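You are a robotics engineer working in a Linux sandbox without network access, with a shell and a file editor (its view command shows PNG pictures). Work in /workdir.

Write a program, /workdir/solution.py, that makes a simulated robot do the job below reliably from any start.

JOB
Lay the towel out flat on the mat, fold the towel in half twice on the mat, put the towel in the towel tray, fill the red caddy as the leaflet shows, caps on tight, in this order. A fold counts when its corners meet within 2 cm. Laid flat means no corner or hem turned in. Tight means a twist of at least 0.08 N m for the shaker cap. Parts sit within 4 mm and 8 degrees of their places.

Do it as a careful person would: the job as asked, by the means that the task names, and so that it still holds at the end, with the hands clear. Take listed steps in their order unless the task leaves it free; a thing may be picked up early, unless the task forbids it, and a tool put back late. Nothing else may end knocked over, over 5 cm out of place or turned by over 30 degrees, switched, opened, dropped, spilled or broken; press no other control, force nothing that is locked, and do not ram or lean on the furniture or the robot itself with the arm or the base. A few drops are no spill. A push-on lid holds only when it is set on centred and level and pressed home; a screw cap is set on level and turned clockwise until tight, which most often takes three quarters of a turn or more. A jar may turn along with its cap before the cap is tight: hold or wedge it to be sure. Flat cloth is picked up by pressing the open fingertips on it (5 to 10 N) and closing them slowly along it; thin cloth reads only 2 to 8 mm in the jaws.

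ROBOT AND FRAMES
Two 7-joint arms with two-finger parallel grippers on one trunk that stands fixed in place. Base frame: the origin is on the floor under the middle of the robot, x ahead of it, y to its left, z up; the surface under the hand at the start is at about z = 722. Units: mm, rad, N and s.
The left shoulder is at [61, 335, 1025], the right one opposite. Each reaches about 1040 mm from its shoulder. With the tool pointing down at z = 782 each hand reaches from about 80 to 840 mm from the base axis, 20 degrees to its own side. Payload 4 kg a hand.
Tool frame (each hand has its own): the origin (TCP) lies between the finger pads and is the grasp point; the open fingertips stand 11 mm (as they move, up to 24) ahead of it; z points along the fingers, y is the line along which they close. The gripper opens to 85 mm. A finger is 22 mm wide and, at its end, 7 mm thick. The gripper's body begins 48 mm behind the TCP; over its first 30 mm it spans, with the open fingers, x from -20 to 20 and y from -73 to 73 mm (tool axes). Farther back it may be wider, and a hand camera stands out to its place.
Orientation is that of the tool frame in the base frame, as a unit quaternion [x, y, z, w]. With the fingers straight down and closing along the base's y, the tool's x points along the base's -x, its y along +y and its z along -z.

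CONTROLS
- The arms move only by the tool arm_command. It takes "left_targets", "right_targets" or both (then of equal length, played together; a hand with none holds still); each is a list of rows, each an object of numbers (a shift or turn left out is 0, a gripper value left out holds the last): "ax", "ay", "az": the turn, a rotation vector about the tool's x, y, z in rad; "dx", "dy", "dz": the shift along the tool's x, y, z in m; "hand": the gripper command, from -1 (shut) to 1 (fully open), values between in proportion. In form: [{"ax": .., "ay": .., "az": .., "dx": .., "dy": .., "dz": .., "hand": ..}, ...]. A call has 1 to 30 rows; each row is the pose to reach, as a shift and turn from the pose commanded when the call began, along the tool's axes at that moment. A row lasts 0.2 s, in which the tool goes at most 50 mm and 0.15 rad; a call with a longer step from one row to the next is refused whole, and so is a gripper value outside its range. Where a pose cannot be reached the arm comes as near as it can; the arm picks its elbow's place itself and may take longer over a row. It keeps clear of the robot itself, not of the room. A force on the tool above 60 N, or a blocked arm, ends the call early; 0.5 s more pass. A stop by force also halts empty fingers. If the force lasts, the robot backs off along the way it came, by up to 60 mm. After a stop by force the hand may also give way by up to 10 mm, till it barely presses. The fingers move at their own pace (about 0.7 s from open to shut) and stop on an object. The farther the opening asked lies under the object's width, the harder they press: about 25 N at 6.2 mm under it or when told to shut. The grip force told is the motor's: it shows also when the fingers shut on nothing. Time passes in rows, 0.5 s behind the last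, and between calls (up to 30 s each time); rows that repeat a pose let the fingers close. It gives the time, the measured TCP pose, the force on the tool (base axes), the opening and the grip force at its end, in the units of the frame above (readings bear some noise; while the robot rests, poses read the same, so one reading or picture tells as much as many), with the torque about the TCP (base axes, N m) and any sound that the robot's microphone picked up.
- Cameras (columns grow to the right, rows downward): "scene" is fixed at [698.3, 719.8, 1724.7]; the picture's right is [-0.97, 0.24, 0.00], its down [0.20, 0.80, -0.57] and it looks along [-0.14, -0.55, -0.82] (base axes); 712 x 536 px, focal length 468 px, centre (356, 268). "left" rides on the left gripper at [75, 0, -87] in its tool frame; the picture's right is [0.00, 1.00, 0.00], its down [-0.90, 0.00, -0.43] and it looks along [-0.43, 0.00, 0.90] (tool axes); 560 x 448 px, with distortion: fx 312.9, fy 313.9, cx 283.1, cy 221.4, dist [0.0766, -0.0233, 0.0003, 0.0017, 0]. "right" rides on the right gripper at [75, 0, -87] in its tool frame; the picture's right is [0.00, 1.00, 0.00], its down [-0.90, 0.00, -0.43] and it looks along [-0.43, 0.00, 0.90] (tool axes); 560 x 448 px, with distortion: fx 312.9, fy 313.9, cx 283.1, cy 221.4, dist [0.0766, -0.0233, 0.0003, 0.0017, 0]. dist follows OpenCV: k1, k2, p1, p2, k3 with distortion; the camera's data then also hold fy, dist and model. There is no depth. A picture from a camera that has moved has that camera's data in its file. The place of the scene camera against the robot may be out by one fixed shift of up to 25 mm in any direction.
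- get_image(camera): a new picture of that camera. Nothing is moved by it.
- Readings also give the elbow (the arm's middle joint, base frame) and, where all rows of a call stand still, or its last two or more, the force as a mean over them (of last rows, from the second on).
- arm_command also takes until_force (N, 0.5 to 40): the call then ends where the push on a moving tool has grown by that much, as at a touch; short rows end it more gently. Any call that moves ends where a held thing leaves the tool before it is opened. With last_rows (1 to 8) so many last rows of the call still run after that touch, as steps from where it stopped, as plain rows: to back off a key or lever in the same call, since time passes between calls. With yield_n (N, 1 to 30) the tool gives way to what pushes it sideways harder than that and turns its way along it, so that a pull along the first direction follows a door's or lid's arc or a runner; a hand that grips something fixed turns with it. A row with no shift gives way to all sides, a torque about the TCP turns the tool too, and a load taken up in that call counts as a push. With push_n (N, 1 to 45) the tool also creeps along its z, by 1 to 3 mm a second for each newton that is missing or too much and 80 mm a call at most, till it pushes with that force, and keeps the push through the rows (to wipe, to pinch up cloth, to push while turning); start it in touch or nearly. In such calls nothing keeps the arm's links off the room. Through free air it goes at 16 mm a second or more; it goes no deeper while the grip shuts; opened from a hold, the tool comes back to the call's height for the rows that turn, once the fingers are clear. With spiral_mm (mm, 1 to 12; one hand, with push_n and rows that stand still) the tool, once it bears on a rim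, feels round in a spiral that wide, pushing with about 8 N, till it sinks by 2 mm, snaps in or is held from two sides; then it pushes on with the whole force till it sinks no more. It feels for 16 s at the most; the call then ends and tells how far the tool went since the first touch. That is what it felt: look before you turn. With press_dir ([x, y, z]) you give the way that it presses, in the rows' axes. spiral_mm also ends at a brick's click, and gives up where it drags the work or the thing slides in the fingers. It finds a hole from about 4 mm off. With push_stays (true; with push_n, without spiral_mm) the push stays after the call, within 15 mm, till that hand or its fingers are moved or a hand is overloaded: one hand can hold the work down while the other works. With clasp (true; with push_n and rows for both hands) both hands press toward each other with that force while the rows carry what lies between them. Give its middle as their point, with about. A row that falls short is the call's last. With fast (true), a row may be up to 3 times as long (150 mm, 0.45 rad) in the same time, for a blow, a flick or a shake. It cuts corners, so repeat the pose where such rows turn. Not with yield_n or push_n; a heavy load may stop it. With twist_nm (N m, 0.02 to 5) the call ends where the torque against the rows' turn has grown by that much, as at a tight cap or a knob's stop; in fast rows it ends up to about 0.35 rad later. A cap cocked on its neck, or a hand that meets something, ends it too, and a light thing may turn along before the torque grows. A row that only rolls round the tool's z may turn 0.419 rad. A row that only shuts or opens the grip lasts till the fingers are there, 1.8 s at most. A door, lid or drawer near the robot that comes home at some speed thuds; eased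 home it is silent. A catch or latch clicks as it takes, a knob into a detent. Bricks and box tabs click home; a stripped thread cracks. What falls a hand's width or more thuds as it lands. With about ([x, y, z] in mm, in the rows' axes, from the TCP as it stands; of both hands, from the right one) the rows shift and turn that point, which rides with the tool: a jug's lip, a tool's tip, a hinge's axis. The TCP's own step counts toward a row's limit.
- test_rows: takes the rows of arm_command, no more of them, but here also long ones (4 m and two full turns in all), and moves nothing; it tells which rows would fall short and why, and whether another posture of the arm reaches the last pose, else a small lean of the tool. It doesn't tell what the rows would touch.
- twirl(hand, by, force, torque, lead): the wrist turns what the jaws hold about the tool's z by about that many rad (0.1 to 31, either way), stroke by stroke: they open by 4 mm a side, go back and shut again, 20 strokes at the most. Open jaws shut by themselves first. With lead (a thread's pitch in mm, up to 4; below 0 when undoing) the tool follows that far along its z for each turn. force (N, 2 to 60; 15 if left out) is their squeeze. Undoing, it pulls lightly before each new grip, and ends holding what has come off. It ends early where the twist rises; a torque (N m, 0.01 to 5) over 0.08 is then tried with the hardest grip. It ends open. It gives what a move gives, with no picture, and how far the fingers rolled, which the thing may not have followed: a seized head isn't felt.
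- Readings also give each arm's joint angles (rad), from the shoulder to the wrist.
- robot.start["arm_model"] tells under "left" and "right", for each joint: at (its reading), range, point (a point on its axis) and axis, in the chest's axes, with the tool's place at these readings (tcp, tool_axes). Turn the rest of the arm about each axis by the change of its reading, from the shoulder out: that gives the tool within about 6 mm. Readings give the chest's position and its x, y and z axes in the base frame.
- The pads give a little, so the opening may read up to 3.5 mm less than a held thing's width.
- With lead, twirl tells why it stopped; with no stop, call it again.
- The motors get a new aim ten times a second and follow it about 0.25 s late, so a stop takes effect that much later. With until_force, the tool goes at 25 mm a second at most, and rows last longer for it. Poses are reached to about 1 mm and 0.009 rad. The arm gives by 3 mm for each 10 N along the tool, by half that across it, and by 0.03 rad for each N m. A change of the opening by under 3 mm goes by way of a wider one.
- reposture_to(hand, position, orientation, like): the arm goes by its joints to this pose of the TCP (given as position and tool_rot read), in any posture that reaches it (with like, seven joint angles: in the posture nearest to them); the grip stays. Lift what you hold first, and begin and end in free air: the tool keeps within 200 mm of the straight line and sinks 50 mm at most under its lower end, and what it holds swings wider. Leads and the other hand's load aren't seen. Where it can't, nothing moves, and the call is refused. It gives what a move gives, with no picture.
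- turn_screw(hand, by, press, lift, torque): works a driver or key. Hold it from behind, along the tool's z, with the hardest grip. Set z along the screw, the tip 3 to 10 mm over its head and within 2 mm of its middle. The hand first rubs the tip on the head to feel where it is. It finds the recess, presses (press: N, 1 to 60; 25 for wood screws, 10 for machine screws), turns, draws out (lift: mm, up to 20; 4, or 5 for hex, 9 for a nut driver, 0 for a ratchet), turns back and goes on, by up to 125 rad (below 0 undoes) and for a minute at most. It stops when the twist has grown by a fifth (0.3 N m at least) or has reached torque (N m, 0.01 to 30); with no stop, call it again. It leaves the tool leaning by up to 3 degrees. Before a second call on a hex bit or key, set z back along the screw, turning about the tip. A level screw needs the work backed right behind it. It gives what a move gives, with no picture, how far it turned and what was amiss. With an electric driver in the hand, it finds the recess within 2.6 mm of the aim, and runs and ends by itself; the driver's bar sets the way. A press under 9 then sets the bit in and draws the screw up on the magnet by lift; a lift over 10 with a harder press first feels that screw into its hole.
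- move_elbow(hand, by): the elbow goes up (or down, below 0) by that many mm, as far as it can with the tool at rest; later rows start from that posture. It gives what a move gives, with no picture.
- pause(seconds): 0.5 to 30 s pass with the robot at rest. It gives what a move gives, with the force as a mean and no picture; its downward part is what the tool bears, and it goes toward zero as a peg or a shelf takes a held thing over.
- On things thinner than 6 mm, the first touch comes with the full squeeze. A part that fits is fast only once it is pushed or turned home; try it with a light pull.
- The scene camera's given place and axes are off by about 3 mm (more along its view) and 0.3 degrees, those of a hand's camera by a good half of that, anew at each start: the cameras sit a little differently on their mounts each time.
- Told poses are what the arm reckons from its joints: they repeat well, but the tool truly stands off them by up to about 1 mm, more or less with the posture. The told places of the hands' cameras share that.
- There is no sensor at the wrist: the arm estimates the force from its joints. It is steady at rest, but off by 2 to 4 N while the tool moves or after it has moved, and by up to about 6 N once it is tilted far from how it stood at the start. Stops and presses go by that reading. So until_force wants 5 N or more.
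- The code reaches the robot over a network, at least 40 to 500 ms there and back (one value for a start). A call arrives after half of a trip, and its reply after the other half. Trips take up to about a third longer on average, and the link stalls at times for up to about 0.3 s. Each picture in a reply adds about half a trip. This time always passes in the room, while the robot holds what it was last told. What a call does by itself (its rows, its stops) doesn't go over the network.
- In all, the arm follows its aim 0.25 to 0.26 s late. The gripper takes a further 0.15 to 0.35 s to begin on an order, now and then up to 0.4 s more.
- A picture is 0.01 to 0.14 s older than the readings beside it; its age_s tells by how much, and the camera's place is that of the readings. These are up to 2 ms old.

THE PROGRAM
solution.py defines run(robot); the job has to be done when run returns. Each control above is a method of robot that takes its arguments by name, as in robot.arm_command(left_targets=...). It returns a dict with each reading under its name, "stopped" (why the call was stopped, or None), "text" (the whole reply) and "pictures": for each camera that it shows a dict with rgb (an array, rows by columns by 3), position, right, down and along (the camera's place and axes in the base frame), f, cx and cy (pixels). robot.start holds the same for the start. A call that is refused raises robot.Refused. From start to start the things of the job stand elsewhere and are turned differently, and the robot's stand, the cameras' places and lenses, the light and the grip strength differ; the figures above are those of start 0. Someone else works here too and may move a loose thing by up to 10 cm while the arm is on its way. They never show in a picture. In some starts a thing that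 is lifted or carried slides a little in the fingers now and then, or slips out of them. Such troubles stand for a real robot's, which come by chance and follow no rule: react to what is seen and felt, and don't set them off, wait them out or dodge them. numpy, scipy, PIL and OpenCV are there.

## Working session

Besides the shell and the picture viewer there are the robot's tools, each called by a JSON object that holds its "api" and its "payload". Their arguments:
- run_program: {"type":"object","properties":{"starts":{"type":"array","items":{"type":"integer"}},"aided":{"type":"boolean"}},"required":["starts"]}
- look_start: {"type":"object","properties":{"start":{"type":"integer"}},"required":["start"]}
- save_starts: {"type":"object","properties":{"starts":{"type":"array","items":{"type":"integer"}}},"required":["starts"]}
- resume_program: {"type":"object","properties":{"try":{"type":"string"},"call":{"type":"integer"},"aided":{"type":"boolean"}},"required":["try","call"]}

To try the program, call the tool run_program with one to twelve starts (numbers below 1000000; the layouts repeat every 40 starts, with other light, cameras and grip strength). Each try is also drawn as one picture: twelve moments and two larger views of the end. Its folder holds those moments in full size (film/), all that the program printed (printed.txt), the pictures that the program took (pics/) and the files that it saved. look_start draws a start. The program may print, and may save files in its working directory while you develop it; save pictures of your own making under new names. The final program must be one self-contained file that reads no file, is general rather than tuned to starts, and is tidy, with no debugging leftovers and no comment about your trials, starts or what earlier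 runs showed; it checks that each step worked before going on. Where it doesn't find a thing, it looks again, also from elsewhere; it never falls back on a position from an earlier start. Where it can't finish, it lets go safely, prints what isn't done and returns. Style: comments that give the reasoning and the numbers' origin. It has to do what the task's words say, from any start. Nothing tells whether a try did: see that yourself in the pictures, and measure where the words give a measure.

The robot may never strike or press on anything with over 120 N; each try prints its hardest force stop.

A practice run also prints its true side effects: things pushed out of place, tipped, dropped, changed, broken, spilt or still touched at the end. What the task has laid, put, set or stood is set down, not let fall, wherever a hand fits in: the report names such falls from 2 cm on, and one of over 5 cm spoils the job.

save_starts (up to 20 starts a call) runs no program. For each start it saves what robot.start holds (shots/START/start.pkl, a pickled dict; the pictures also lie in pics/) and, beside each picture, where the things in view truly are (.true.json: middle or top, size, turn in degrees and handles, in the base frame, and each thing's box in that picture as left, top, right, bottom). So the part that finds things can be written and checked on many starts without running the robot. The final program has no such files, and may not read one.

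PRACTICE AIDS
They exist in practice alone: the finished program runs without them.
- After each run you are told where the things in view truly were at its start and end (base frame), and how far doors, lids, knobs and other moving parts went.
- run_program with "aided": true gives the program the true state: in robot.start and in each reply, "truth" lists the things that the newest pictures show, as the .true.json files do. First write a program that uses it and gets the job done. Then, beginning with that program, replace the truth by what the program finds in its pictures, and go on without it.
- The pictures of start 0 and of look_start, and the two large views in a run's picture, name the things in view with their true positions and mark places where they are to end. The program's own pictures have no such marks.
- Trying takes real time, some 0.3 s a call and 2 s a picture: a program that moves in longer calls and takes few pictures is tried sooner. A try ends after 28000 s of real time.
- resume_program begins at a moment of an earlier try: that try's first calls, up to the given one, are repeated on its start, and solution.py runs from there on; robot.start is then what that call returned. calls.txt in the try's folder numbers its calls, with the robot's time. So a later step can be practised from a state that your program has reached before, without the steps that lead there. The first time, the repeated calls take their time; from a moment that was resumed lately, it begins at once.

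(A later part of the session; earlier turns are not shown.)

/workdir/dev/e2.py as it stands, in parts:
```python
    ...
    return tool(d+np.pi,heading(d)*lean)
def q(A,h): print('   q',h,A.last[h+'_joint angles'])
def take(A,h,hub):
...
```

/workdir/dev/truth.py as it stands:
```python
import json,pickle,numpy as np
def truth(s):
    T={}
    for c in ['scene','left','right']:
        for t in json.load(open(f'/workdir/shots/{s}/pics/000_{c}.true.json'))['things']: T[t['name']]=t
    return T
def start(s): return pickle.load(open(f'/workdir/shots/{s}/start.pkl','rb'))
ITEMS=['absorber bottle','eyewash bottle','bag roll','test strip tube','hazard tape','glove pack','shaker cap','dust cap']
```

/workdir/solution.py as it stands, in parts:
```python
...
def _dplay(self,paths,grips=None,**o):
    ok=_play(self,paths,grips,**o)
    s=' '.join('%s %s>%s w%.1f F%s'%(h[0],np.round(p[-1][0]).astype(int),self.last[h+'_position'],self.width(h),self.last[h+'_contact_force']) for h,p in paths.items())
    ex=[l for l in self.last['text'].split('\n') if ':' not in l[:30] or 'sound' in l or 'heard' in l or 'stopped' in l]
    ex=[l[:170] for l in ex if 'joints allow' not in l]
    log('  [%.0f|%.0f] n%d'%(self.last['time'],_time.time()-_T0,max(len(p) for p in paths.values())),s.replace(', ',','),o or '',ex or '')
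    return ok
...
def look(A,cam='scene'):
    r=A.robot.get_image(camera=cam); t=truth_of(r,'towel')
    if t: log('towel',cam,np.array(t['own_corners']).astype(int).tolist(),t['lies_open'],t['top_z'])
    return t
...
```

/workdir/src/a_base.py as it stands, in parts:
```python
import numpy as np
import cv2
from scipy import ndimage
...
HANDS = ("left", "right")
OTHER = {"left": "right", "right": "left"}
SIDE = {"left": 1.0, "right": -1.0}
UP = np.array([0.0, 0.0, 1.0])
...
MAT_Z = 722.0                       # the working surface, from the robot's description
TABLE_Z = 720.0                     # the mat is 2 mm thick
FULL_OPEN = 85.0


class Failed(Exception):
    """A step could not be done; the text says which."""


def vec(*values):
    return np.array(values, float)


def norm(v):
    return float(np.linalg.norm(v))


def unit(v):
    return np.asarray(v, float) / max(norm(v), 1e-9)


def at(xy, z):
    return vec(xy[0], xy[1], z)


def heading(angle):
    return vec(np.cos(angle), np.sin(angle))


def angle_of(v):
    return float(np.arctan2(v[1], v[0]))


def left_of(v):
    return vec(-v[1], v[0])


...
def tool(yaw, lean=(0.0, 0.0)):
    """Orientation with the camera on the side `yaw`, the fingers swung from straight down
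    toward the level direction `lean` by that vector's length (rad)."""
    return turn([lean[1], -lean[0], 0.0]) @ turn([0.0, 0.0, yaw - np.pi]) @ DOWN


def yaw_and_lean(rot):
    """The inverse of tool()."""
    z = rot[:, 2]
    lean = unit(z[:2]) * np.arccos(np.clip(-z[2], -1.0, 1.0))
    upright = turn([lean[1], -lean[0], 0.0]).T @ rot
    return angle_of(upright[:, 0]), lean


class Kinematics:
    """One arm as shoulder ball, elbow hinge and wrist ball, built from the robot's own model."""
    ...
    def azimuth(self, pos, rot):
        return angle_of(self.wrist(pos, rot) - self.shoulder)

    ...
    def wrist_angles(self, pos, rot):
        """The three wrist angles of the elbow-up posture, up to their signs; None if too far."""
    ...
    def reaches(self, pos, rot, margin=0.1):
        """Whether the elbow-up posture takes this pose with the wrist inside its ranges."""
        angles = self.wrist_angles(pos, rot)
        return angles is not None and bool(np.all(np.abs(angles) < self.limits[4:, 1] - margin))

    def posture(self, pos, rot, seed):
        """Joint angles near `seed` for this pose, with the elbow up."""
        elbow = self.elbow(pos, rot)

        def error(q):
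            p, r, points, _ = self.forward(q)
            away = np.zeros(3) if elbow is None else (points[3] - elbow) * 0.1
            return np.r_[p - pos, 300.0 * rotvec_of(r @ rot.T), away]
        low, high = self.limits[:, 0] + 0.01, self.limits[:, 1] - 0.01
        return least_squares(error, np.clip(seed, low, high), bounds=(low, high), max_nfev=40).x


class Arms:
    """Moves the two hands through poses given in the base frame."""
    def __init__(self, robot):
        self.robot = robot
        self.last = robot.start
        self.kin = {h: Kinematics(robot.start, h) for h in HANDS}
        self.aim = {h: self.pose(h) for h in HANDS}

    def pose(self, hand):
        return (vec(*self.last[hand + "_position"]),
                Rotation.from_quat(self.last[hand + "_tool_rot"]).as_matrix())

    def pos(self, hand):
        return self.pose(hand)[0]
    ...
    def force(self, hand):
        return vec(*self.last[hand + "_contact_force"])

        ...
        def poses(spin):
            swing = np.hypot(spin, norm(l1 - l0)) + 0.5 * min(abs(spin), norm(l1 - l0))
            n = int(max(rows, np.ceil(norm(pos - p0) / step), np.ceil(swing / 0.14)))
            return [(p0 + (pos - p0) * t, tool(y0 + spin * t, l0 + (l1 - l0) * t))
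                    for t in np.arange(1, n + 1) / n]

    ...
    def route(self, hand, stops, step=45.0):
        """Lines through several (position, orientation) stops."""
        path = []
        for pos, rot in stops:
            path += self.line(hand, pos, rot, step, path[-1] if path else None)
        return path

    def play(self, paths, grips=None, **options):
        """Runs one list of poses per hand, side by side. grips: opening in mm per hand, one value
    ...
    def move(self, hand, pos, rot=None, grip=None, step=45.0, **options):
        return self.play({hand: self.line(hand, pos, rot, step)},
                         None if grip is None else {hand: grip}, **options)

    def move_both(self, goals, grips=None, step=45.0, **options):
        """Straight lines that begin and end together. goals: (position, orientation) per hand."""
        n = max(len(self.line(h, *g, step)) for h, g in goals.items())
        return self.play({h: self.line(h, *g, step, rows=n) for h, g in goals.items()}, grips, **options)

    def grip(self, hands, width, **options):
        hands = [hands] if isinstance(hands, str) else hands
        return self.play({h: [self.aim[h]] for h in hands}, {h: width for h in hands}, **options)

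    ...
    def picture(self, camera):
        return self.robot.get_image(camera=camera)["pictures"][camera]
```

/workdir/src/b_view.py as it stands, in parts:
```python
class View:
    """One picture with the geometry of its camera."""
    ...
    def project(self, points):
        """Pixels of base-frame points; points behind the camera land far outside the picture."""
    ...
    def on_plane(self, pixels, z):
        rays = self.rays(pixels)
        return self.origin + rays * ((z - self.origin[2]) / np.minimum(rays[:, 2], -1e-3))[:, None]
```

View /workdir/dev/a.png

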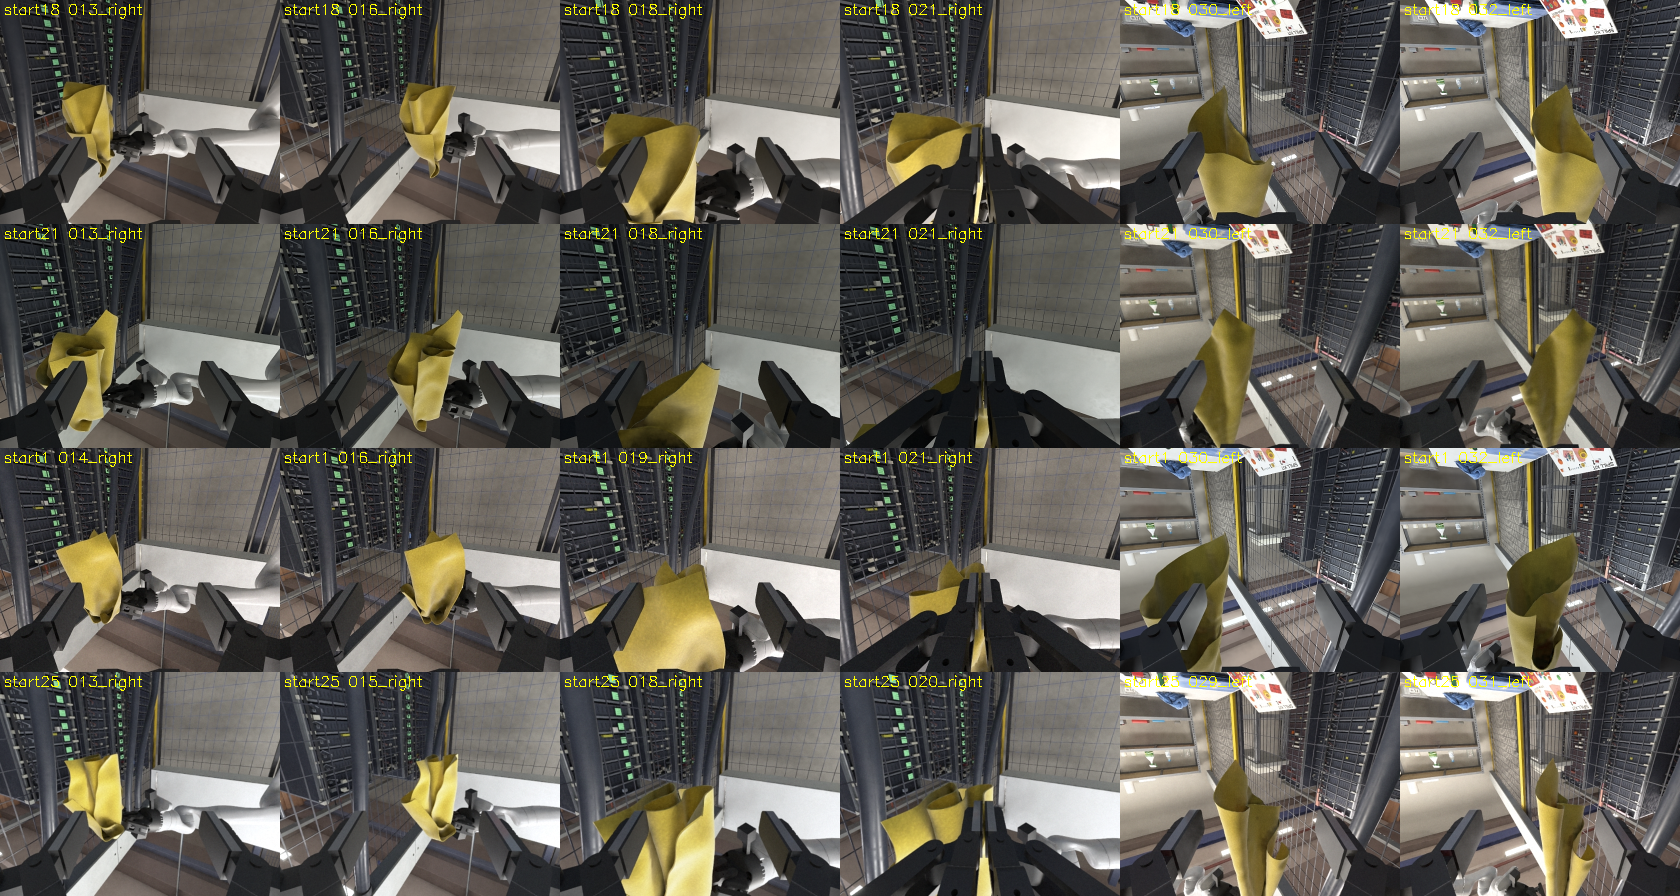

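```bash
cd /workdir && python3 - <<'E'
import sys;sys.path.insert(0,'dev')
exec(open('src/a_base.py').read()+open('src/b_view.py').read())
from truth import *
S=start(0); K={h:Kinematics(S,h) for h in HANDS}
print(K['left'].limits)
def inward(h,lean,a):
    d=-SIDE[h]*a
    return tool(d+np.pi,heading(d)*lean)
for a in (1.1,1.2,1.3,1.4):
  for hx in (560,590):
    bad=0;n=0;worst=np.zeros(3)
    for cy in (5,55,105):
      for h in HANDS:
        hub=vec(hx,cy-90)
        P=[(at(hub,1430),inward(h,1.2,a))]
        R=inward(h,1.5,a)
        for z in (945,1050,1200):
            for back in (0,170):
                for s in (-70,0,70):
                    P.append((at(hub,z)-R[:,2]*back+R[:,1]*s,R))
        P.append((at(hub+vec(0,SIDE[h]*160),1250),inward(h,0.9,a)))
        for x in (330,400,480,620):
            for z in (860,960,1050): P.append((vec(x,cy-147+SIDE[h]*228,z),inward(h,0.6,a)))
        for p,r in P:
            n+=1
            if not K[h].reaches(p,r): bad+=1; print('  ',h,p.round(),K[h].wrist_angles(p,r)) if (a,hx)==(1.3,590) else 0
            else: worst=np.maximum(worst,abs(K[h].wrist_angles(p,r)))
    print(a,hx,bad,n,worst.round(2))
# caddy extents
out=[]
for s in range(40):
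    T=truth(s); m=T['mat']['top']; c=T.get('spill kit caddy')
    if not c: continue
    y=np.radians(c['yaw']); u=heading(y); v=left_of(u)
    C=np.array([vec(*c['centre'][:2])+u*90*i+v*60*j for i in(-1,1) for j in (-1,1)])-m[:2]
    near=sorted(int(T[k]['centre'][1]-m[1]) for k in ITEMS if k in T)[:3]
    out.append((s,int(m[0]),int(C[:,1].min()),near))
print(out)
E
```

```text
[[-3.05433  3.05433]
 [-2.19911  2.19911]
 [-3.05433  3.05433]
 [ 0.03491  2.53073]
 [-3.05433  3.05433]
 [-2.04204  2.04204]
 [-3.05433  3.05433]]
1.1 560 27 192 [2.58 1.61 2.36]
1.1 590 23 192 [2.53 1.57 2.36]
1.2 560 16 192 [2.39 1.68 2.27]
1.2 590 7 192 [2.35 1.65 2.29]
1.3 560 5 192 [2.22 1.76 2.21]
   left [330.  86. 860.] None
   left [330. 136. 860.] None
   right [ 330. -320.  860.] None
   left [330. 186. 860.] None
   right [ 330. -270.  860.] None
1.3 590 5 192 [2.18 1.73 2.25]
1.4 560 4 192 [2.05 1.83 2.19]
1.4 590 4 192 [2.01 1.81 2.26]
[(0, 650, 286, [208, 232, 361]), (1, 650, 185, [219, 290, 306]), (2, 600, 288, [106, 227, 249]), (3, 600, 261, [143, 273, 282]), (4, 550, 306, [139, 225, 287]), (5, 500, 355, [115, 181, 202]), (6, 600, 164, [193, 262, 378]), (7, 600, 377, [277, 292, 293]), (8, 600, 171, [111, 294, 326]), (9, 600, 177, [147, 314, 349]), (10, 600, 349, [227, 278, 327]), (11, 650, 359, [134, 200, 279]), (12, 650, 269, [103, 182, 200]), (13, 500, 264, [177, 307, 317]), (14, 600, 98, [166, 278, 278]), (15, 550, 150, [115, 319, 338]), (16, 600, 326, [199, 272, 285]), (17, 550, 298, [140, 222, 275]), (18, 600, 260, [235, 293, 293]), (19, 600, 323, [142, 270, 304]), (20, 600, 163, [280, 287, 307]), (21, 600, 255, [201, 326, 351]), (22, 600, 275, [186, 192, 285]), (23, 600, 187, [135, 230, 310]), (24, 600, 238, [118, 282, 284]), (25, 500, 163, [273, 294, 356]), (26, 550, 208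, [84, 284, 289]), (27, 600, 191, [132, 200, 289]), (28, 600, 391, [159, 161, 315]), (29, 600, 308, [140, 216, 356]), (30, 600, 301, [154, 184, 285]), (31, 650, 315, [187, 283, 297]), (32, 650, 388, [231, 242, 280]), (33, 600, 314, [191, 337, 340]), (34, 500, 279, [133, 202, 267]), (35, 500, 273, [109, 155, 322]), (36, 600, 240, [184, 284, 315]), (37, 600, 127, [87, 306, 316]), (38, 500, 288, [141, 230, 278]), (39, 600, 367, [106, 215, 246])]
```

```bash
cd /workdir && cat >> src/a_base.py <<'E'

    def look(self, hand):
        return View(self.picture(hand))

    def settle_posture(self, hand):
        """Brings a hand in free air to its aim with the elbow up, if the arm has strayed from that."""
        kin, (pos, rot) = self.kin[hand], self.aim[hand]
        elbow = kin.elbow(pos, rot)
        if elbow is None or norm(elbow - vec(*self.last[hand + "_elbow"])) < 170.0:
            return
        self.reposture(hand, pos, rot)

    def reposture(self, hand, pos, rot):
        kin = self.kin[hand]
        like = kin.posture(pos, rot)
        try:
            self.last = self.robot.reposture_to(hand=hand, position=pos.tolist(), like=like.tolist(),
                                                orientation=Rotation.from_matrix(rot).as_quat().tolist())
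        except self.robot.Refused:
            return False
        self.aim[hand] = (pos, rot)
        return True

    def travel(self, goals, grips=None):
        """Takes hands through free air. A hand that the straight line leaves short goes by its joints."""
        if not self.move_both(goals, grips):
            for hand, (pos, rot) in goals.items():
                if not self.move(hand, pos, rot) and not self.reposture(hand, pos, rot):
                    raise Failed("the %s hand can't get to %s" % (hand, np.round(pos)))
        for hand in goals:
            self.settle_posture(hand)

    def look_pose(self, hand, point, distance, yaw=None, row=150.0):
        """The pose, as upright as the arm's reach allows, in which the hand's camera has `point`
        that far away in the middle of this picture row (the fingers hide the rows below 255)."""
        kin, (place, axes, focal, middle) = self.kin[hand], self.mount[hand]
        outward = unit((point - kin.shoulder)[:2])
        yaw = angle_of(outward) if yaw is None else yaw
        ray = unit(axes[2] + axes[1] * (row - middle) / focal)
        upright = heading(yaw) * np.arctan2(-ray[0], ray[2])
        for lean in sorted(np.arange(-0.6, 1.2, 0.05), key=abs):
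            rot = tool(yaw, upright + outward * lean)
            pos = point - rot @ (place + ray * distance)
            if kin.reaches(pos, rot):
                return pos, rot
        raise Failed("the %s camera can't be aimed at %s" % (hand, np.round(point)))
E
python3 - <<'E'
import re
p='/workdir/src/a_base.py'; s=open(p).read()
s=s.replace('''        self.aim = {h: self.pose(h) for h in HANDS}

''','''        self.aim = {h: self.pose(h) for h in HANDS}
        self.mount = {}     # each camera's place and axes in its tool frame, focal length, middle row
        for hand in HANDS:
            view, (pos, rot) = View(robot.start["pictures"][hand]), self.pose(hand)
            self.mount[hand] = (rot.T @ (view.origin - pos), view.axes @ rot, *view.matrix[1, 1:])

''',1)
s=s.replace('''    def posture(self, pos, rot, seed):
        """Joint angles near `seed` for this pose, with the elbow up."""
        elbow = self.elbow(pos, rot)
''','''    def posture(self, pos, rot):
        """Joint angles for this pose with the elbow up and the arm not twisted."""
        elbow = self.elbow(pos, rot)
''')
s=s.replace('''        return least_squares(error, np.clip(seed, low, high), bounds=(low, high), max_nfev=40).x
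''','''        seeds = [vec(self.azimuth(pos, rot), 0.5, 0.0, 1.5, 0.0, 1.0, roll) for roll in (0.0, -2.2, 2.2)]
        fits = [least_squares(error, np.clip(s, low, high), bounds=(low, high), max_nfev=40) for s in seeds]
        return min(fits, key=lambda fit: fit.cost).x
''')
open(p,'w').write(s)
E
cat >> src/b_view.py <<'E'

    def hidden(self, pixels):
        """Where a hand's camera sees nothing of the table: past its border or behind the open fingers."""
        u, v = pixels[..., 0], pixels[..., 1]
        fingers = (v > 252.0) & (np.abs(u - self.matrix[0, 2]) > 98.0)
        return (u < 2.0) | (u > self.width - 3.0) | (v < 2.0) | (v > 420.0) | fingers


def yellowness(rgb):
    """Above 0 on yellow: red and green about equal, and both well over blue."""
    r, g, b = rgb[..., 0], rgb[..., 1], rgb[..., 2]
    return np.minimum(np.minimum(0.72 * g - b - 4.0, 3.0 * (g - 0.66 * r)), 3.0 * (1.14 * r - g))


def contours_of(score, least=30.0):
    """Outer borders of the regions where a picture of scores is above 0, to a third of a pixel,
    the largest first."""
    fine = cv2.resize(cv2.GaussianBlur(score, (0, 0), 0.6), None, fx=3, fy=3, interpolation=cv2.INTER_LINEAR)
    found = cv2.findContours((fine > 0).astype(np.uint8), cv2.RETR_EXTERNAL, cv2.CHAIN_APPROX_NONE)[0]
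    found = sorted((c for c in found if cv2.contourArea(c) > 9 * least), key=cv2.contourArea, reverse=True)
    return [(c[:, 0] - 1.0) / 3.0 for c in found]


def area_of(polygon):
    return 0.5 * float(np.sum(polygon[:, 0] * np.roll(polygon[:, 1], -1) - polygon[:, 1] * np.roll(polygon[:, 0], -1)))


def resampled(polygon, step):
    """A closed line with evenly spaced points, anticlockwise."""
    polygon = ndimage.uniform_filter1d(polygon, 3, axis=0, mode="wrap")
    closed = np.vstack([polygon, polygon[:1]])[::1 if area_of(polygon) > 0 else -1]
    along = np.r_[0.0, np.cumsum(np.linalg.norm(np.diff(closed, axis=0), axis=1))]
    marks = np.arange(0.0, along[-1], step)
    return np.stack([np.interp(marks, along, closed[:, i]) for i in (0, 1)], 1)


def tips_of(line, span, widest):
    """Indices of the outward points of an anticlockwise line whose angle, taken `span` points to
    either side, is under `widest`."""
    before, after = np.roll(line, span, 0) - line, np.roll(line, -span, 0) - line
    angle = np.arctan2(after[:, 0] * before[:, 1] - after[:, 1] * before[:, 0], np.sum(after * before, 1))
    angle = angle % (2 * np.pi)
    return np.flatnonzero((angle < widest) & (angle == ndimage.minimum_filter1d(angle, span + 1, mode="wrap")))


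def fit_line(points):
    """A point and the direction of the line through most of the points; outliers lose their weight."""
    weights = np.ones(len(points))
    for _ in range(6):
        middle = weights @ points / weights.sum()
        along = np.linalg.svd((points - middle) * np.sqrt(weights)[:, None], full_matrices=False)[2][0]
        weights = 1.0 / (1.0 + ((points - middle) @ left_of(along) / 1.5) ** 2)
    return middle, along * np.sign(along @ (points[-1] - points[0]) + 1e-9)


def meeting_point(origins, rays):
    """The point nearest to several rays, and its largest distance from one of them."""
    across = [np.eye(3) - np.outer(r, r) for r in rays]
    point = np.linalg.solve(sum(across) + 1e-9 * np.eye(3), sum(a @ o for a, o in zip(across, origins)))
    return point, max(norm(a @ (point - o)) for a, o in zip(across, origins))
E
cat > src/c_table.py <<'E'


class Chart:
    """A level window on the table. x grows with the row and y with the column."""

    def __init__(self, low, high, step):
        self.low, self.step = vec(*low), step
        self.xy = np.stack(np.meshgrid(np.arange(low[0], high[0], step), np.arange(low[1], high[1], step),
                                       indexing="ij"), -1)

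    def sample(self, view, image, z):
        """A picture's values on the plane at height z, and where that plane is seen."""
        pixels = view.project(np.dstack([self.xy, np.full(self.xy.shape[:2], z)])).astype(np.float32)
        return cv2.remap(image, pixels[..., 0], pixels[..., 1], cv2.INTER_LINEAR), ~view.hidden(pixels)


def find_mat(views):
    """The middle of the blue mat. Its edges are where the share of blue drops, so things on it don't matter."""
    chart = Chart((150.0, -450.0), (1050.0, 550.0), 3.0)
    blue = np.zeros(chart.xy.shape[:2], bool)
    for view in views:
        r, b = view.rgb[..., 0], view.rgb[..., 2]
        score, seen = chart.sample(view, 0.8 * b - r - 8.0, MAT_Z)
        blue |= seen & (score > 0)
    labels, count = ndimage.label(ndimage.binary_opening(blue, iterations=3))
    if count == 0:
        return None
    blue = labels == 1 + np.argmax(np.bincount(labels.ravel())[1:])
    ends = [np.flatnonzero(blue.sum(axis) > 90.0 / chart.step)[[0, -1]] for axis in (1, 0)]
    ends = chart.low[:, None] + np.array(ends) * chart.step
    return ends.mean(1) if np.all(np.abs(ends[:, 1] - ends[:, 0] - MAT_SIZE) < 40.0) else None
E
cat > src/d_towel.py <<'E'


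class Outline:
    """The towel's border on the mat as one picture shows it, with a point every 2 mm."""

    def __init__(self, view, near=None, z=MAT_Z + 2.0):
        lines = [view.on_plane(c, z)[:, :2] for c in contours_of(yellowness(view.rgb), 300.0)]
        lines = [line for line in lines if abs(area_of(line)) > 6000.0
                 and (near is None or np.linalg.norm(line - near, axis=1).min() < 300.0)]
        if not lines:
            raise Failed("the towel isn't in view")
        self.points = resampled(lines[0], 2.0)
        self.cut = view.hidden(view.project(np.c_[self.points, np.full(len(self.points), z)]))
        self.area = area_of(self.points)
        self.middle = self.points.mean(0)

    def tips(self):
        return [i for i in tips_of(self.points, 12, 2.25) if not self.cut[i]]

    def stretch(self, index, first, last):
        """The points from `first` to `last` mm along the border from point `index`; below 0 goes backward."""
        steps = np.arange(first, last, 2.0 * np.sign(last)) / 2.0
        return self.points[(index + steps.astype(int)) % len(self.points)]

    def corners(self):
        """Indices of the points farthest out toward the corners of the smallest enclosing rectangle,
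        anticlockwise."""
        along = heading(np.radians(cv2.minAreaRect(self.points.astype(np.float32))[2]))
        ways = [heading(angle_of(along) + np.pi / 4 + k * np.pi / 2) for k in range(4)]
        return [int(np.argmax(self.points @ way)) for way in ways]


def inward(hand, lean):
    """Fingers swung toward the other arm and a little ahead, the camera outside and below."""
    way = -SIDE[hand] * 1.3
    return tool(way + np.pi, heading(way) * lean)


class Towel:
    """Spreads, folds and carries the towel with both hands."""

    def __init__(self, arms, mat):
        self.arms, self.mat = arms, mat
        # Parts may stand on the mat's left, so the towel's lane runs along the mat's right edge.
        self.lane = mat[1] - MAT_SIZE[1] / 2 + TOWEL[1] / 2 + 20.0
        self.near = mat[0] - MAT_SIZE[0] / 2 + 25.0
        self.hub = vec(590.0, self.lane)

    def park(self, hand):
        return vec(430.0, self.lane + SIDE[hand] * 330.0, 1080.0), tool(0.0)

    def survey(self, centre, distance=560.0):
        """The whole outline from above, by the right hand's camera."""
        arms = self.arms
        for _ in range(3):
            arms.travel({"right": arms.look_pose("right", at(centre, MAT_Z), distance, 0.0, 175.0),
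                         "left": self.park("left")}, {h: FULL_OPEN for h in HANDS})
            outline = Outline(arms.look("right"), centre)
            if not outline.cut.any():
                break
            centre, distance = outline.middle, min(distance + 60.0, 660.0)
        return outline

    def pinch_tool(self, hand, xy, axis, side):
        """An orientation that closes along the level `axis` with the camera toward `side`. It leans
        about that axis as far as the reach demands, so both fingertips still meet the mat."""
        kin, ahead = self.arms.kin[hand], left_of(axis)
        yaw = angle_of(ahead * np.sign(ahead @ side + 1e-9))
        ahead = ahead * np.sign(ahead @ (xy - kin.shoulder[:2]) + 1e-9)
        for lean in np.arange(0.0, 0.9, 0.05):
            rot = tool(yaw, ahead * lean)
            if all(kin.reaches(at(xy, MAT_Z + 24.0) - rot[:, 2] * back, rot) for back in (0.0, 70.0)):
                return rot
        raise Failed("the towel lies out of the %s hand's reach" % hand)

    def pinch(self, grasps, opening=PINCH_OPENING):
        """Presses open fingertips on the cloth and shuts them slowly. grasps: per hand the middle
        between the fingertips, the orientation, and how the hand shifts per mm that a finger closes.
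        Returns the hands that have cloth."""
        arms = self.arms
        # A leaning fingertip, 22 mm wide, touches with its lower edge.
        tips = {h: (at(xy, MAT_Z + 2.0 + 11.0 * norm(rot[:2, 2])), rot) for h, (xy, rot, _) in grasps.items()}
        arms.move_both({h: (p - r[:, 2] * 85.0, r) for h, (p, r) in tips.items()}, {h: opening for h in grasps})
        arms.move_both({h: (p - r[:, 2] * FINGERTIP, r) for h, (p, r) in tips.items()}, step=30.0)
        widths = np.r_[opening, opening, np.linspace(opening, 0.0, 6), 0.0, 0.0]
        arms.play({h: [(arms.aim[h][0] + at(shift, 0.0) * (opening - w) / 2, rot) for w in widths]
                   for h, (_, rot, shift) in grasps.items()}, {h: widths for h in grasps}, push_n=7.0)
        return [h for h in grasps if self.holds(h)]

    def holds(self, hand):
        return self.arms.width(hand) > 0.7      # a single layer reads 1.5 mm, empty jaws 0

    def unpinch(self, shifts):
        """The pinch backward: pressing on, the fingers spread the gathered cloth again."""
        arms = self.arms
        widths = np.r_[0.0, np.linspace(0.0, PINCH_OPENING + 4.0, 6), PINCH_OPENING + 4.0, PINCH_OPENING + 4.0]
        arms.play({h: [(arms.aim[h][0] + at(shift, 0.0) * w / 2, arms.aim[h][1]) for w in widths]
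                   for h, shift in shifts.items()}, {h: widths for h in shifts}, push_n=5.0)

    def rise(self, hands, by):
        """Up, and back toward the shoulder where an outstretched arm has no room to go straight up."""
        arms, goals = self.arms, {}
        for hand in hands:
            pos, rot = arms.aim[hand]
            back = at(unit((arms.kin[hand].shoulder - pos)[:2]), 0.0)
            ends = [pos + UP * by + back * d for d in (0.0, 15.0, 30.0, 60.0, 90.0)]
            goals[hand] = (next((p for p in ends if arms.kin[hand].reaches(p, rot)), ends[-1]), rot)
        arms.move_both(goals)

    def leaning(self, hand, pos, yaw, least=0.0):
        """The pose at `pos` with the least lean ahead that the arm reaches."""
        for lean in np.arange(least, 1.4, 0.05):
            if self.arms.kin[hand].reaches(pos, tool(yaw, (lean, 0.0))):
                break
        return pos, tool(yaw, (lean, 0.0))

    def sweep(self, stations, step=35.0):
        """Both hands through stations (each a pose per hand) without a halt, in step."""
        arms, paths = self.arms, {h: [] for h in stations[0]}
        for station in stations:
            starts = {h: path[-1] if path else arms.aim[h] for h, path in paths.items()}
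            rows = max(len(arms.line(h, *station[h], step, starts[h])) for h in paths)
            for h in paths:
                paths[h] += arms.line(h, *station[h], step, starts[h], rows)
        return arms.play(paths)

    # From a heap to a towel held by two opposite corners.

    def lift_heap(self, outline):
        """The left hand takes the heap near its rim, since a towel hung by its rim has one clearly
        lowest corner."""
        arms, kin = self.arms, self.arms.kin["left"]
        inner = np.array([p + left_of(unit(q - p)) * 22.0 for p, q in
                          zip(outline.points, np.roll(outline.points, -4, 0))])
        polygon = outline.points.astype(np.float32)
        inner = inner[[cv2.pointPolygonTest(polygon, tuple(map(float, p)), True) > 19.0 for p in inner]]
        xy = min(inner, key=lambda p: norm(p - kin.shoulder[:2]) + 0.7 * abs(p[1] - outline.middle[1]))
        out = unit(xy - kin.shoulder[:2])
        rot = self.pinch_tool("left", xy, left_of(out), out)
        arms.travel({"left": (at(xy, MAT_Z + 40.0) - rot[:, 2] * 130.0, rot)}, {"left": 60.0})
        if not self.pinch({"left": (xy, rot, vec(0.0, 0.0))}, 60.0):
            return False
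        middle = (xy + outline.middle) / 2
        self.sweep([{"left": self.leaning("left", at(p, z), angle_of(out))} for p, z in
                    ((xy, 850.0), (middle, 1000.0), ((middle + self.hub) / 2, 1200.0))])
        arms.travel({"left": (at(self.hub, HANG_Z), inward("left", 1.2))})
        return self.holds("left")

    def hanging_tips(self, view, holder):
        """Rays through the downward points of the hanging towel's silhouette."""
        plumb = view.project(self.arms.pos(holder) - np.outer(np.arange(60.0, 420.0, 20.0), UP))
        # Posts in the background are yellow too, but thin: the towel is what lies round the plumb line.
        lines = contours_of(yellowness(view.rgb), 400.0)
        inside = lambda c: sum(cv2.pointPolygonTest(c.astype(np.float32), tuple(map(float, p)), True) > -15.0
                               for p in plumb)
        if not lines or inside(max(lines, key=inside)) < 2:
            return np.zeros((0, 3))
        line = resampled(max(lines, key=inside), 1.0)
        rays = view.rays(line)
        level = at(unit((self.arms.pos(holder) - view.origin)[:2]), 0.0)
        height = np.arctan2(rays[:, 2], rays @ level)
        lowest = np.flatnonzero(height == ndimage.minimum_filter1d(height, 25, mode="wrap"))
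        picks = np.union1d(lowest, tips_of(line, 9, 2.1))
        picks = picks[~view.hidden(line[picks])]
        return rays[picks[np.argsort(height[picks])][:6]]

    def lowest_corner(self, taker):
        """Three pictures from side by side; a corner is a point of the silhouette on which all agree."""
        arms, holder = self.arms, OTHER[taker]
        rot = inward(taker, 1.5)
        height, tip = HANG_Z - 440.0, None
        for _ in range(3):
            seen = []
            for side in (-65.0, 0.0, 65.0):
                arms.travel({taker: (at(self.hub, height) - rot[:, 2] * 180.0 + rot[:, 1] * side, rot)},
                            {taker: FULL_OPEN})
                view = arms.look(taker)
                seen.append((view.origin, self.hanging_tips(view, holder)))
                if side < 0 and len(seen[0][1]):
                    ray = seen[0][1][0]
                    rough = view.origin[2] + ray[2] / norm(ray[:2]) * norm(self.hub - view.origin[:2])
                    if height + 40.0 < rough:   # the towel hangs short: look from higher up
                        height = min(rough + 10.0, HANG_Z - 200.0)
                        break
            else:
                origins = [origin for origin, _ in seen]
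                fits = [meeting_point(origins, rays) for rays in itertools.product(*(r for _, r in seen))]
                fits = [(p, miss) for p, miss in fits if miss < 4.0 and norm(p[:2] - self.hub) < 130.0
                        and HANG_Z - 540.0 < p[2] < HANG_Z - 150.0]
                if fits:
                    return min(fits, key=lambda fit: fit[0][2] + 8.0 * fit[1])[0]
        return tip

    def take_lowest_corner(self, taker):
        arms = self.arms
        for attempt in range(3):
            tip = self.lowest_corner(taker)
            if tip is None:
                return False
            rot = inward(taker, 1.5)
            goal = tip + UP * (14.0 + 4.0 * attempt) + rot[:, 2] * 3.0
            arms.play({taker: arms.route(taker, [(goal - rot[:, 2] * 100.0, rot), (goal, rot)], 30.0)})
            arms.grip(taker, 0.0)
            if self.holds(taker):
                return True
            arms.move(taker, goal - rot[:, 2] * 100.0, grip=FULL_OPEN)
        return False

    def find_diagonal(self, holder):
        """Hand over hand to the lowest corner, till the hands hold opposite corners: those are
        490 mm apart, no other two points of a hanging towel come near that."""
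        arms = self.arms
        for _ in range(6):
            taker = OTHER[holder]
            if not self.take_lowest_corner(taker) or not self.holds(holder):
                return False
            apart = norm(arms.pos("left") - arms.pos("right"))
            if apart > 425.0:
                return True
            # Level first, so that the end which is let go doesn't fall over the other hand.
            arms.move_both({h: (at(self.hub + vec(0.0, SIDE[h] * max(0.35 * apart, 80.0)), 1250.0), inward(h, 0.9))
                            for h in HANDS})
            arms.grip(holder, 60.0)
            arms.travel({holder: (at(self.hub + vec(-80.0, SIDE[holder] * 300.0), 1170.0), inward(holder, 1.0)),
                         taker: (at(self.hub, HANG_Z), inward(taker, 1.2))})
            holder = taker
            if not self.holds(holder):
                return False
        return False

    def tauten(self, poses, width):
        """Moves the hands apart till the cloth pulls; poses(width) gives their poses. Returns a
        width just short of that."""
        self.arms.move_both(poses(width + 70.0), step=7.0, until_force=6.0)
        return norm(self.arms.pos("left") - self.arms.pos("right")) - 7.0

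    def change_to_edge(self):
        """Held by its diagonal, the towel hangs as two triangles. Their tips are drawn out on the
        mat, and the right hand changes to the one that shares a short edge with the left hand's corner."""
        arms = self.arms
        y, x = self.lane - 45.0, max(self.mat[0] - 150.0, 410.0)

        def held(x, z, width):
            return {h: (vec(x, y + SIDE[h] * width / 2, z), inward(h, 0.6)) for h in HANDS}
        arms.move_both(held(x + 120.0, 1080.0, 400.0))
        width = self.tauten(lambda w: held(x + 120.0, 1080.0, w), 420.0)
        self.sweep([held(x + 200.0, 985.0, width), held(x + 165.0, 945.0, width), held(x, 850.0, width)], 30.0)
        if not all(self.holds(h) for h in HANDS):
            return False
        arms.move("right", vec(x - 30.0, self.lane - 135.0, 765.0), inward("right", 0.3))
        arms.grip("right", 50.0)
        self.rise(["right"], 130.0)
        # In a 295 x 395 mm towel that corner lies 177 mm along the diagonal and 236 mm off it.
        expected = vec(x + 160.0, y + width / 2 - 160.0)
        arms.travel({"right": arms.look_pose("right", at(expected, MAT_Z), 300.0, 0.5)}, {"right": FULL_OPEN})
        outline = Outline(arms.look("right"), expected)
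        tips = [i for i in outline.tips() if norm(outline.points[i] - expected) < 110.0]
        if not tips:
            return False
        index = max(tips, key=lambda i: outline.points[i] @ vec(0.85, 0.5))
        along = fit_line(outline.stretch(index, 10.0, 70.0))[1]
        grasp = self.corner_grasp("right", outline.points[index], along, left_of(along), -left_of(along))
        if not self.pinch({"right": grasp}):
            return False
        arms.move("right", (arms.aim["right"][0] + arms.aim["left"][0]) / 2 + vec(40.0, -70.0, 60.0))
        return True

    def corner_grasp(self, hand, tip, along, inside, side):
        """A pinch beside a corner that closes along the edge. The inner finger stays put while the
        outer one gathers the corner, so the edge between the hands isn't strained."""
        xy = tip + along * (PINCH_OPENING / 2 + 9.0) + inside * 13.0
        return xy, self.pinch_tool(hand, xy, along, side), along

    # Laying it flat.

    def draw_flat(self, way, yaws):
        """Hangs the towel by the held short edge and draws it over the mat, away from the robot
        (way 1) or toward it (-1): the held edge leads, and the drag straightens the rest."""
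        arms = self.arms

        def held(x, z, width, least=0.0):
            return {h: self.leaning(h, vec(x, self.lane + SIDE[h] * width / 2, z), yaws[h], least) for h in HANDS}
        hang = MAT_Z + FINGERTIP + TOWEL[0]
        end = self.near + (TOWEL[0] - 13.0 if way > 0 else 13.0)
        if way > 0:
            end = max(end, 730.0)       # the start of the drag must keep clear of the trunk
        middle = float(np.clip(end - way * 400.0, 380.0, 620.0))
        self.sweep([held(middle, 1000.0, 190.0, 0.3), held(middle, hang + 35.0, 200.0, 0.3)], 45.0)
        width = self.tauten(lambda w: held(middle, hang + 35.0, w, 0.3), 240.0)
        if not all(self.holds(h) for h in HANDS) or width < 170.0:
            return False
        self.sweep([held(end - way * 470.0, hang + 5.0, width, 0.3)], 30.0)
        self.sweep([held(end - way * 400.0, 1040.0, width, 0.3), held(end - way * 90.0, 790.0, width, 0.15),
                    held(end, 756.0, width)], 30.0)
        flat = [h for h in HANDS if yaws[h] == 0.0]
        self.unpinch({h: vec(0.0, SIDE[h]) for h in flat})
        if len(flat) < 2:
            arms.grip("left", 50.0)
        self.rise(HANDS, 110.0)
        return True

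    def take_edge(self, ends):
        """Pinches both corners of a short edge, given as (right end, left end, inward normal)."""
        right, left, inside = ends
        along = unit(left - right)
        ahead = vec(1.0, 0.0)
        grasps = {"right": self.corner_grasp("right", right, along, inside, ahead),
                  "left": self.corner_grasp("left", left, -along, inside, ahead)}
        self.arms.travel({h: (at(xy, 900.0), rot) for h, (xy, rot, _) in grasps.items()},
                         {h: PINCH_OPENING for h in HANDS})
        if len(self.pinch(grasps)) < 2:
            return False
        self.rise(HANDS, 120.0)
        return True
E
python3 - <<'E'
p='/workdir/src/a_base.py'; s=open(p).read()
s=s.replace('import numpy as np\n','import itertools\n\nimport numpy as np\n',1)
s=s.replace('''FULL_OPEN = 85.0
''','''FULL_OPEN = 85.0
FINGERTIP = 24.0                    # how far the half-shut fingertips stand ahead of the TCP

# Sizes in mm, measured with the hands' cameras.
MAT_SIZE = np.array([540.0, 520.0])
TOWEL = (395.0, 295.0)
PINCH_OPENING = 50.0                # a narrower pinch doesn't raise a ridge in flat cloth
HANG_Z = 1430.0                     # hung from here by a corner, the towel leaves room for a hand below
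''')
open(p,'w').write(s)
E
cat > dev/dbg.py <<'E'


import time as _time
_play=Arms.play
_T0=_time.time()
_LOG=open('log.txt','w')
TRUTH={}
def log(*a):
    print(*a,file=_LOG,flush=True)
def R0(v): return np.round(np.asarray(v,float)).astype(int).tolist()
def R1(v): return np.round(np.asarray(v,float),1).tolist()
_N=[0]
def _dplay(self,paths,grips=None,**o):
    ok=_play(self,paths,grips,**o)
    s=' '.join('%s %s>%s w%.1f F%s'%(h[0],R0(p[-1][0]),R0(self.last[h+'_position']),self.width(h),R0(self.last[h+'_contact_force'])) for h,p in paths.items())
    ex=[l for l in self.last['text'].split('\n') if ':' not in l[:30] or 'sound' in l or 'heard' in l or 'stopped' in l]
    ex=[l.replace('approached as far as the arm can','')[:200] for l in ex if 'joints allow' not in l]
    log('  [%.0f|%.0f] n%d'%(self.last['time'],_time.time()-_T0,max(len(p) for p in paths.values())),s.replace(', ',','),o or '',ex or '')
    return ok
Arms.play=_dplay
def _dpic(self,camera):
    r=self.robot.get_image(camera=camera)
    for t in r.get('truth') or []: TRUTH[t['name']]=t
    t=truth_of(r,'towel'); _N[0]+=1
    log('  pic',_N[0],camera,*(['T',str(R0(t['own_corners'])).replace(', ',','),t['lies_open'],t['top_z']] if t and _TOWEL[0] else []))
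    return r['pictures'][camera]
_TOWEL=[True]
Arms.picture=_dpic
_rep=Arms.reposture
def _drep(self,hand,pos,rot):
    q=self.last[hand+'_joint angles']; ok=_rep(self,hand,pos,rot); log('  reposture',hand,R0(pos),q,'>',self.last[hand+'_joint angles'],ok); return ok
Arms.reposture=_drep
def truth_of(rep,name):
    for t in rep.get('truth') or []:
        if t['name']==name: return t
def _short(r):
    if isinstance(r,np.ndarray): return R1(r) if r.size<13 else 'array%s'%(r.shape,)
    if isinstance(r,float): return round(r,2)
    if isinstance(r,(list,tuple)): return [_short(x) for x in r][:8]
    if isinstance(r,dict): return {k:_short(v) for k,v in r.items()}
    if isinstance(r,(bool,int,str,np.bool_,type(None))): return r
    return getattr(r,'name',type(r).__name__)
def trace(cls,*names):
    for n in names:
        def mk(f,n):
            def g(self,*a,**k):
                log('>',n,*[_short(x) for x in a if not callable(x)])
                r=f(self,*a,**k); log('<',n,_short(r)); return r
            return g
        setattr(cls,n,mk(getattr(cls,n),n))
E
cat > dev/e9.py <<'E'
trace(Towel,'lift_heap','lowest_corner','take_lowest_corner','find_diagonal','tauten','change_to_edge','draw_flat','take_edge','survey')
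def edge_of(o,way):
    C=o.points[o.corners()]; log('corners',R0(C),'area',round(o.area/TOWEL[0]/TOWEL[1],3))
    i=np.argsort(-way*C[:,0])[:2]; r,l=C[i][np.argsort(C[i,1])]
    return r,l,left_of(unit(l-r))*way
def run(robot):
    A=Arms(robot); views=[]
    for x in (420,720):
        A.travel({'left':A.look_pose('left',vec(x,330,MAT_Z),540,0.0),'right':A.look_pose('right',vec(x,-170,MAT_Z),540,0.0)})
        views+=[A.look(h) for h in HANDS]
    mat=find_mat(views); log('mat',mat,TRUTH['mat']['top'])
    T=Towel(A,mat)
    o=Outline(views[2],z=735.0)
    A.travel({'left':A.look_pose('left',at(o.middle,735),420),'right':T.park('right')})
    o=Outline(A.look('left'),z=735.0)
    if not T.lift_heap(o): return
    if not T.find_diagonal('left'): return
    if not T.change_to_edge(): return
    if not T.draw_flat(1,{'left':1.4,'right':0.0}): return
    o=T.survey(vec(max(T.near+197,545),T.lane))
    if not T.take_edge(edge_of(o,-1)): return
    if not T.draw_flat(-1,{'left':0.0,'right':0.0}): return
    o=T.survey(vec(T.near+197,T.lane)); edge_of(o,1)
E
cat > dev/mk.sh <<'E'
cd /workdir; cat src/[a-y]_*.py dev/dbg.py "$@" > solution.py; python3 -m py_compile solution.py && echo built
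E
bash dev/mk.sh dev/e9.py; python3 - <<'E'
import sys;sys.path.insert(0,'/workdir/dev')
exec(''.join(open(f'/workdir/src/{f}.py').read() for f in ('a_base','b_view','c_table','d_towel')))
from truth import *
class Rb: start=start(0)
A=Arms(Rb)
for h in HANDS:
    p,r=A.look_pose(h,vec(720,330 if h=='left' else -170,722),540,0.0); print(p,yaw_and_lean(r),A.kin[h].posture(p,r).round(2))
    print(A.kin[h].posture(*A.pose(h)).round(2),Rb.start[h+'_joint angles'], A.kin[h].posture(vec(590,-85,1430),inward(h,1.2)).round(2))
E
```

```text
built
[ 665.31135008  330.89509019 1160.22262705] (1.2246467991473532e-16, array([ 2.22504736e-01, -4.38143587e-18])) [ 0.01  0.59  0.04  0.69 -0.02  1.63  0.01]
[-0.15  0.47  0.02  1.49 -0.01  1.18 -2.97] [0.248, 0.52, 0.649, 1.506, -0.325, 1.225, -2.693] [ 0.31  0.48  0.04  0.62 -0.99  1.3  -2.24]
[ 665.25875929 -169.28785221 1158.82640794] (1.2246467991473532e-16, array([2.21834151e-01, 1.34730731e-16])) [ 0.3   0.68  0.05  0.53  0.03  1.71 -0.26]
[ 0.74  0.26  0.02  1.48 -0.    1.4   2.42] [0.599, 0.272, -0.175, 1.471, 0.047, 1.405, 2.368] [-0.06  0.41  0.04  0.73 -1.18  1.57 -2.04]
```

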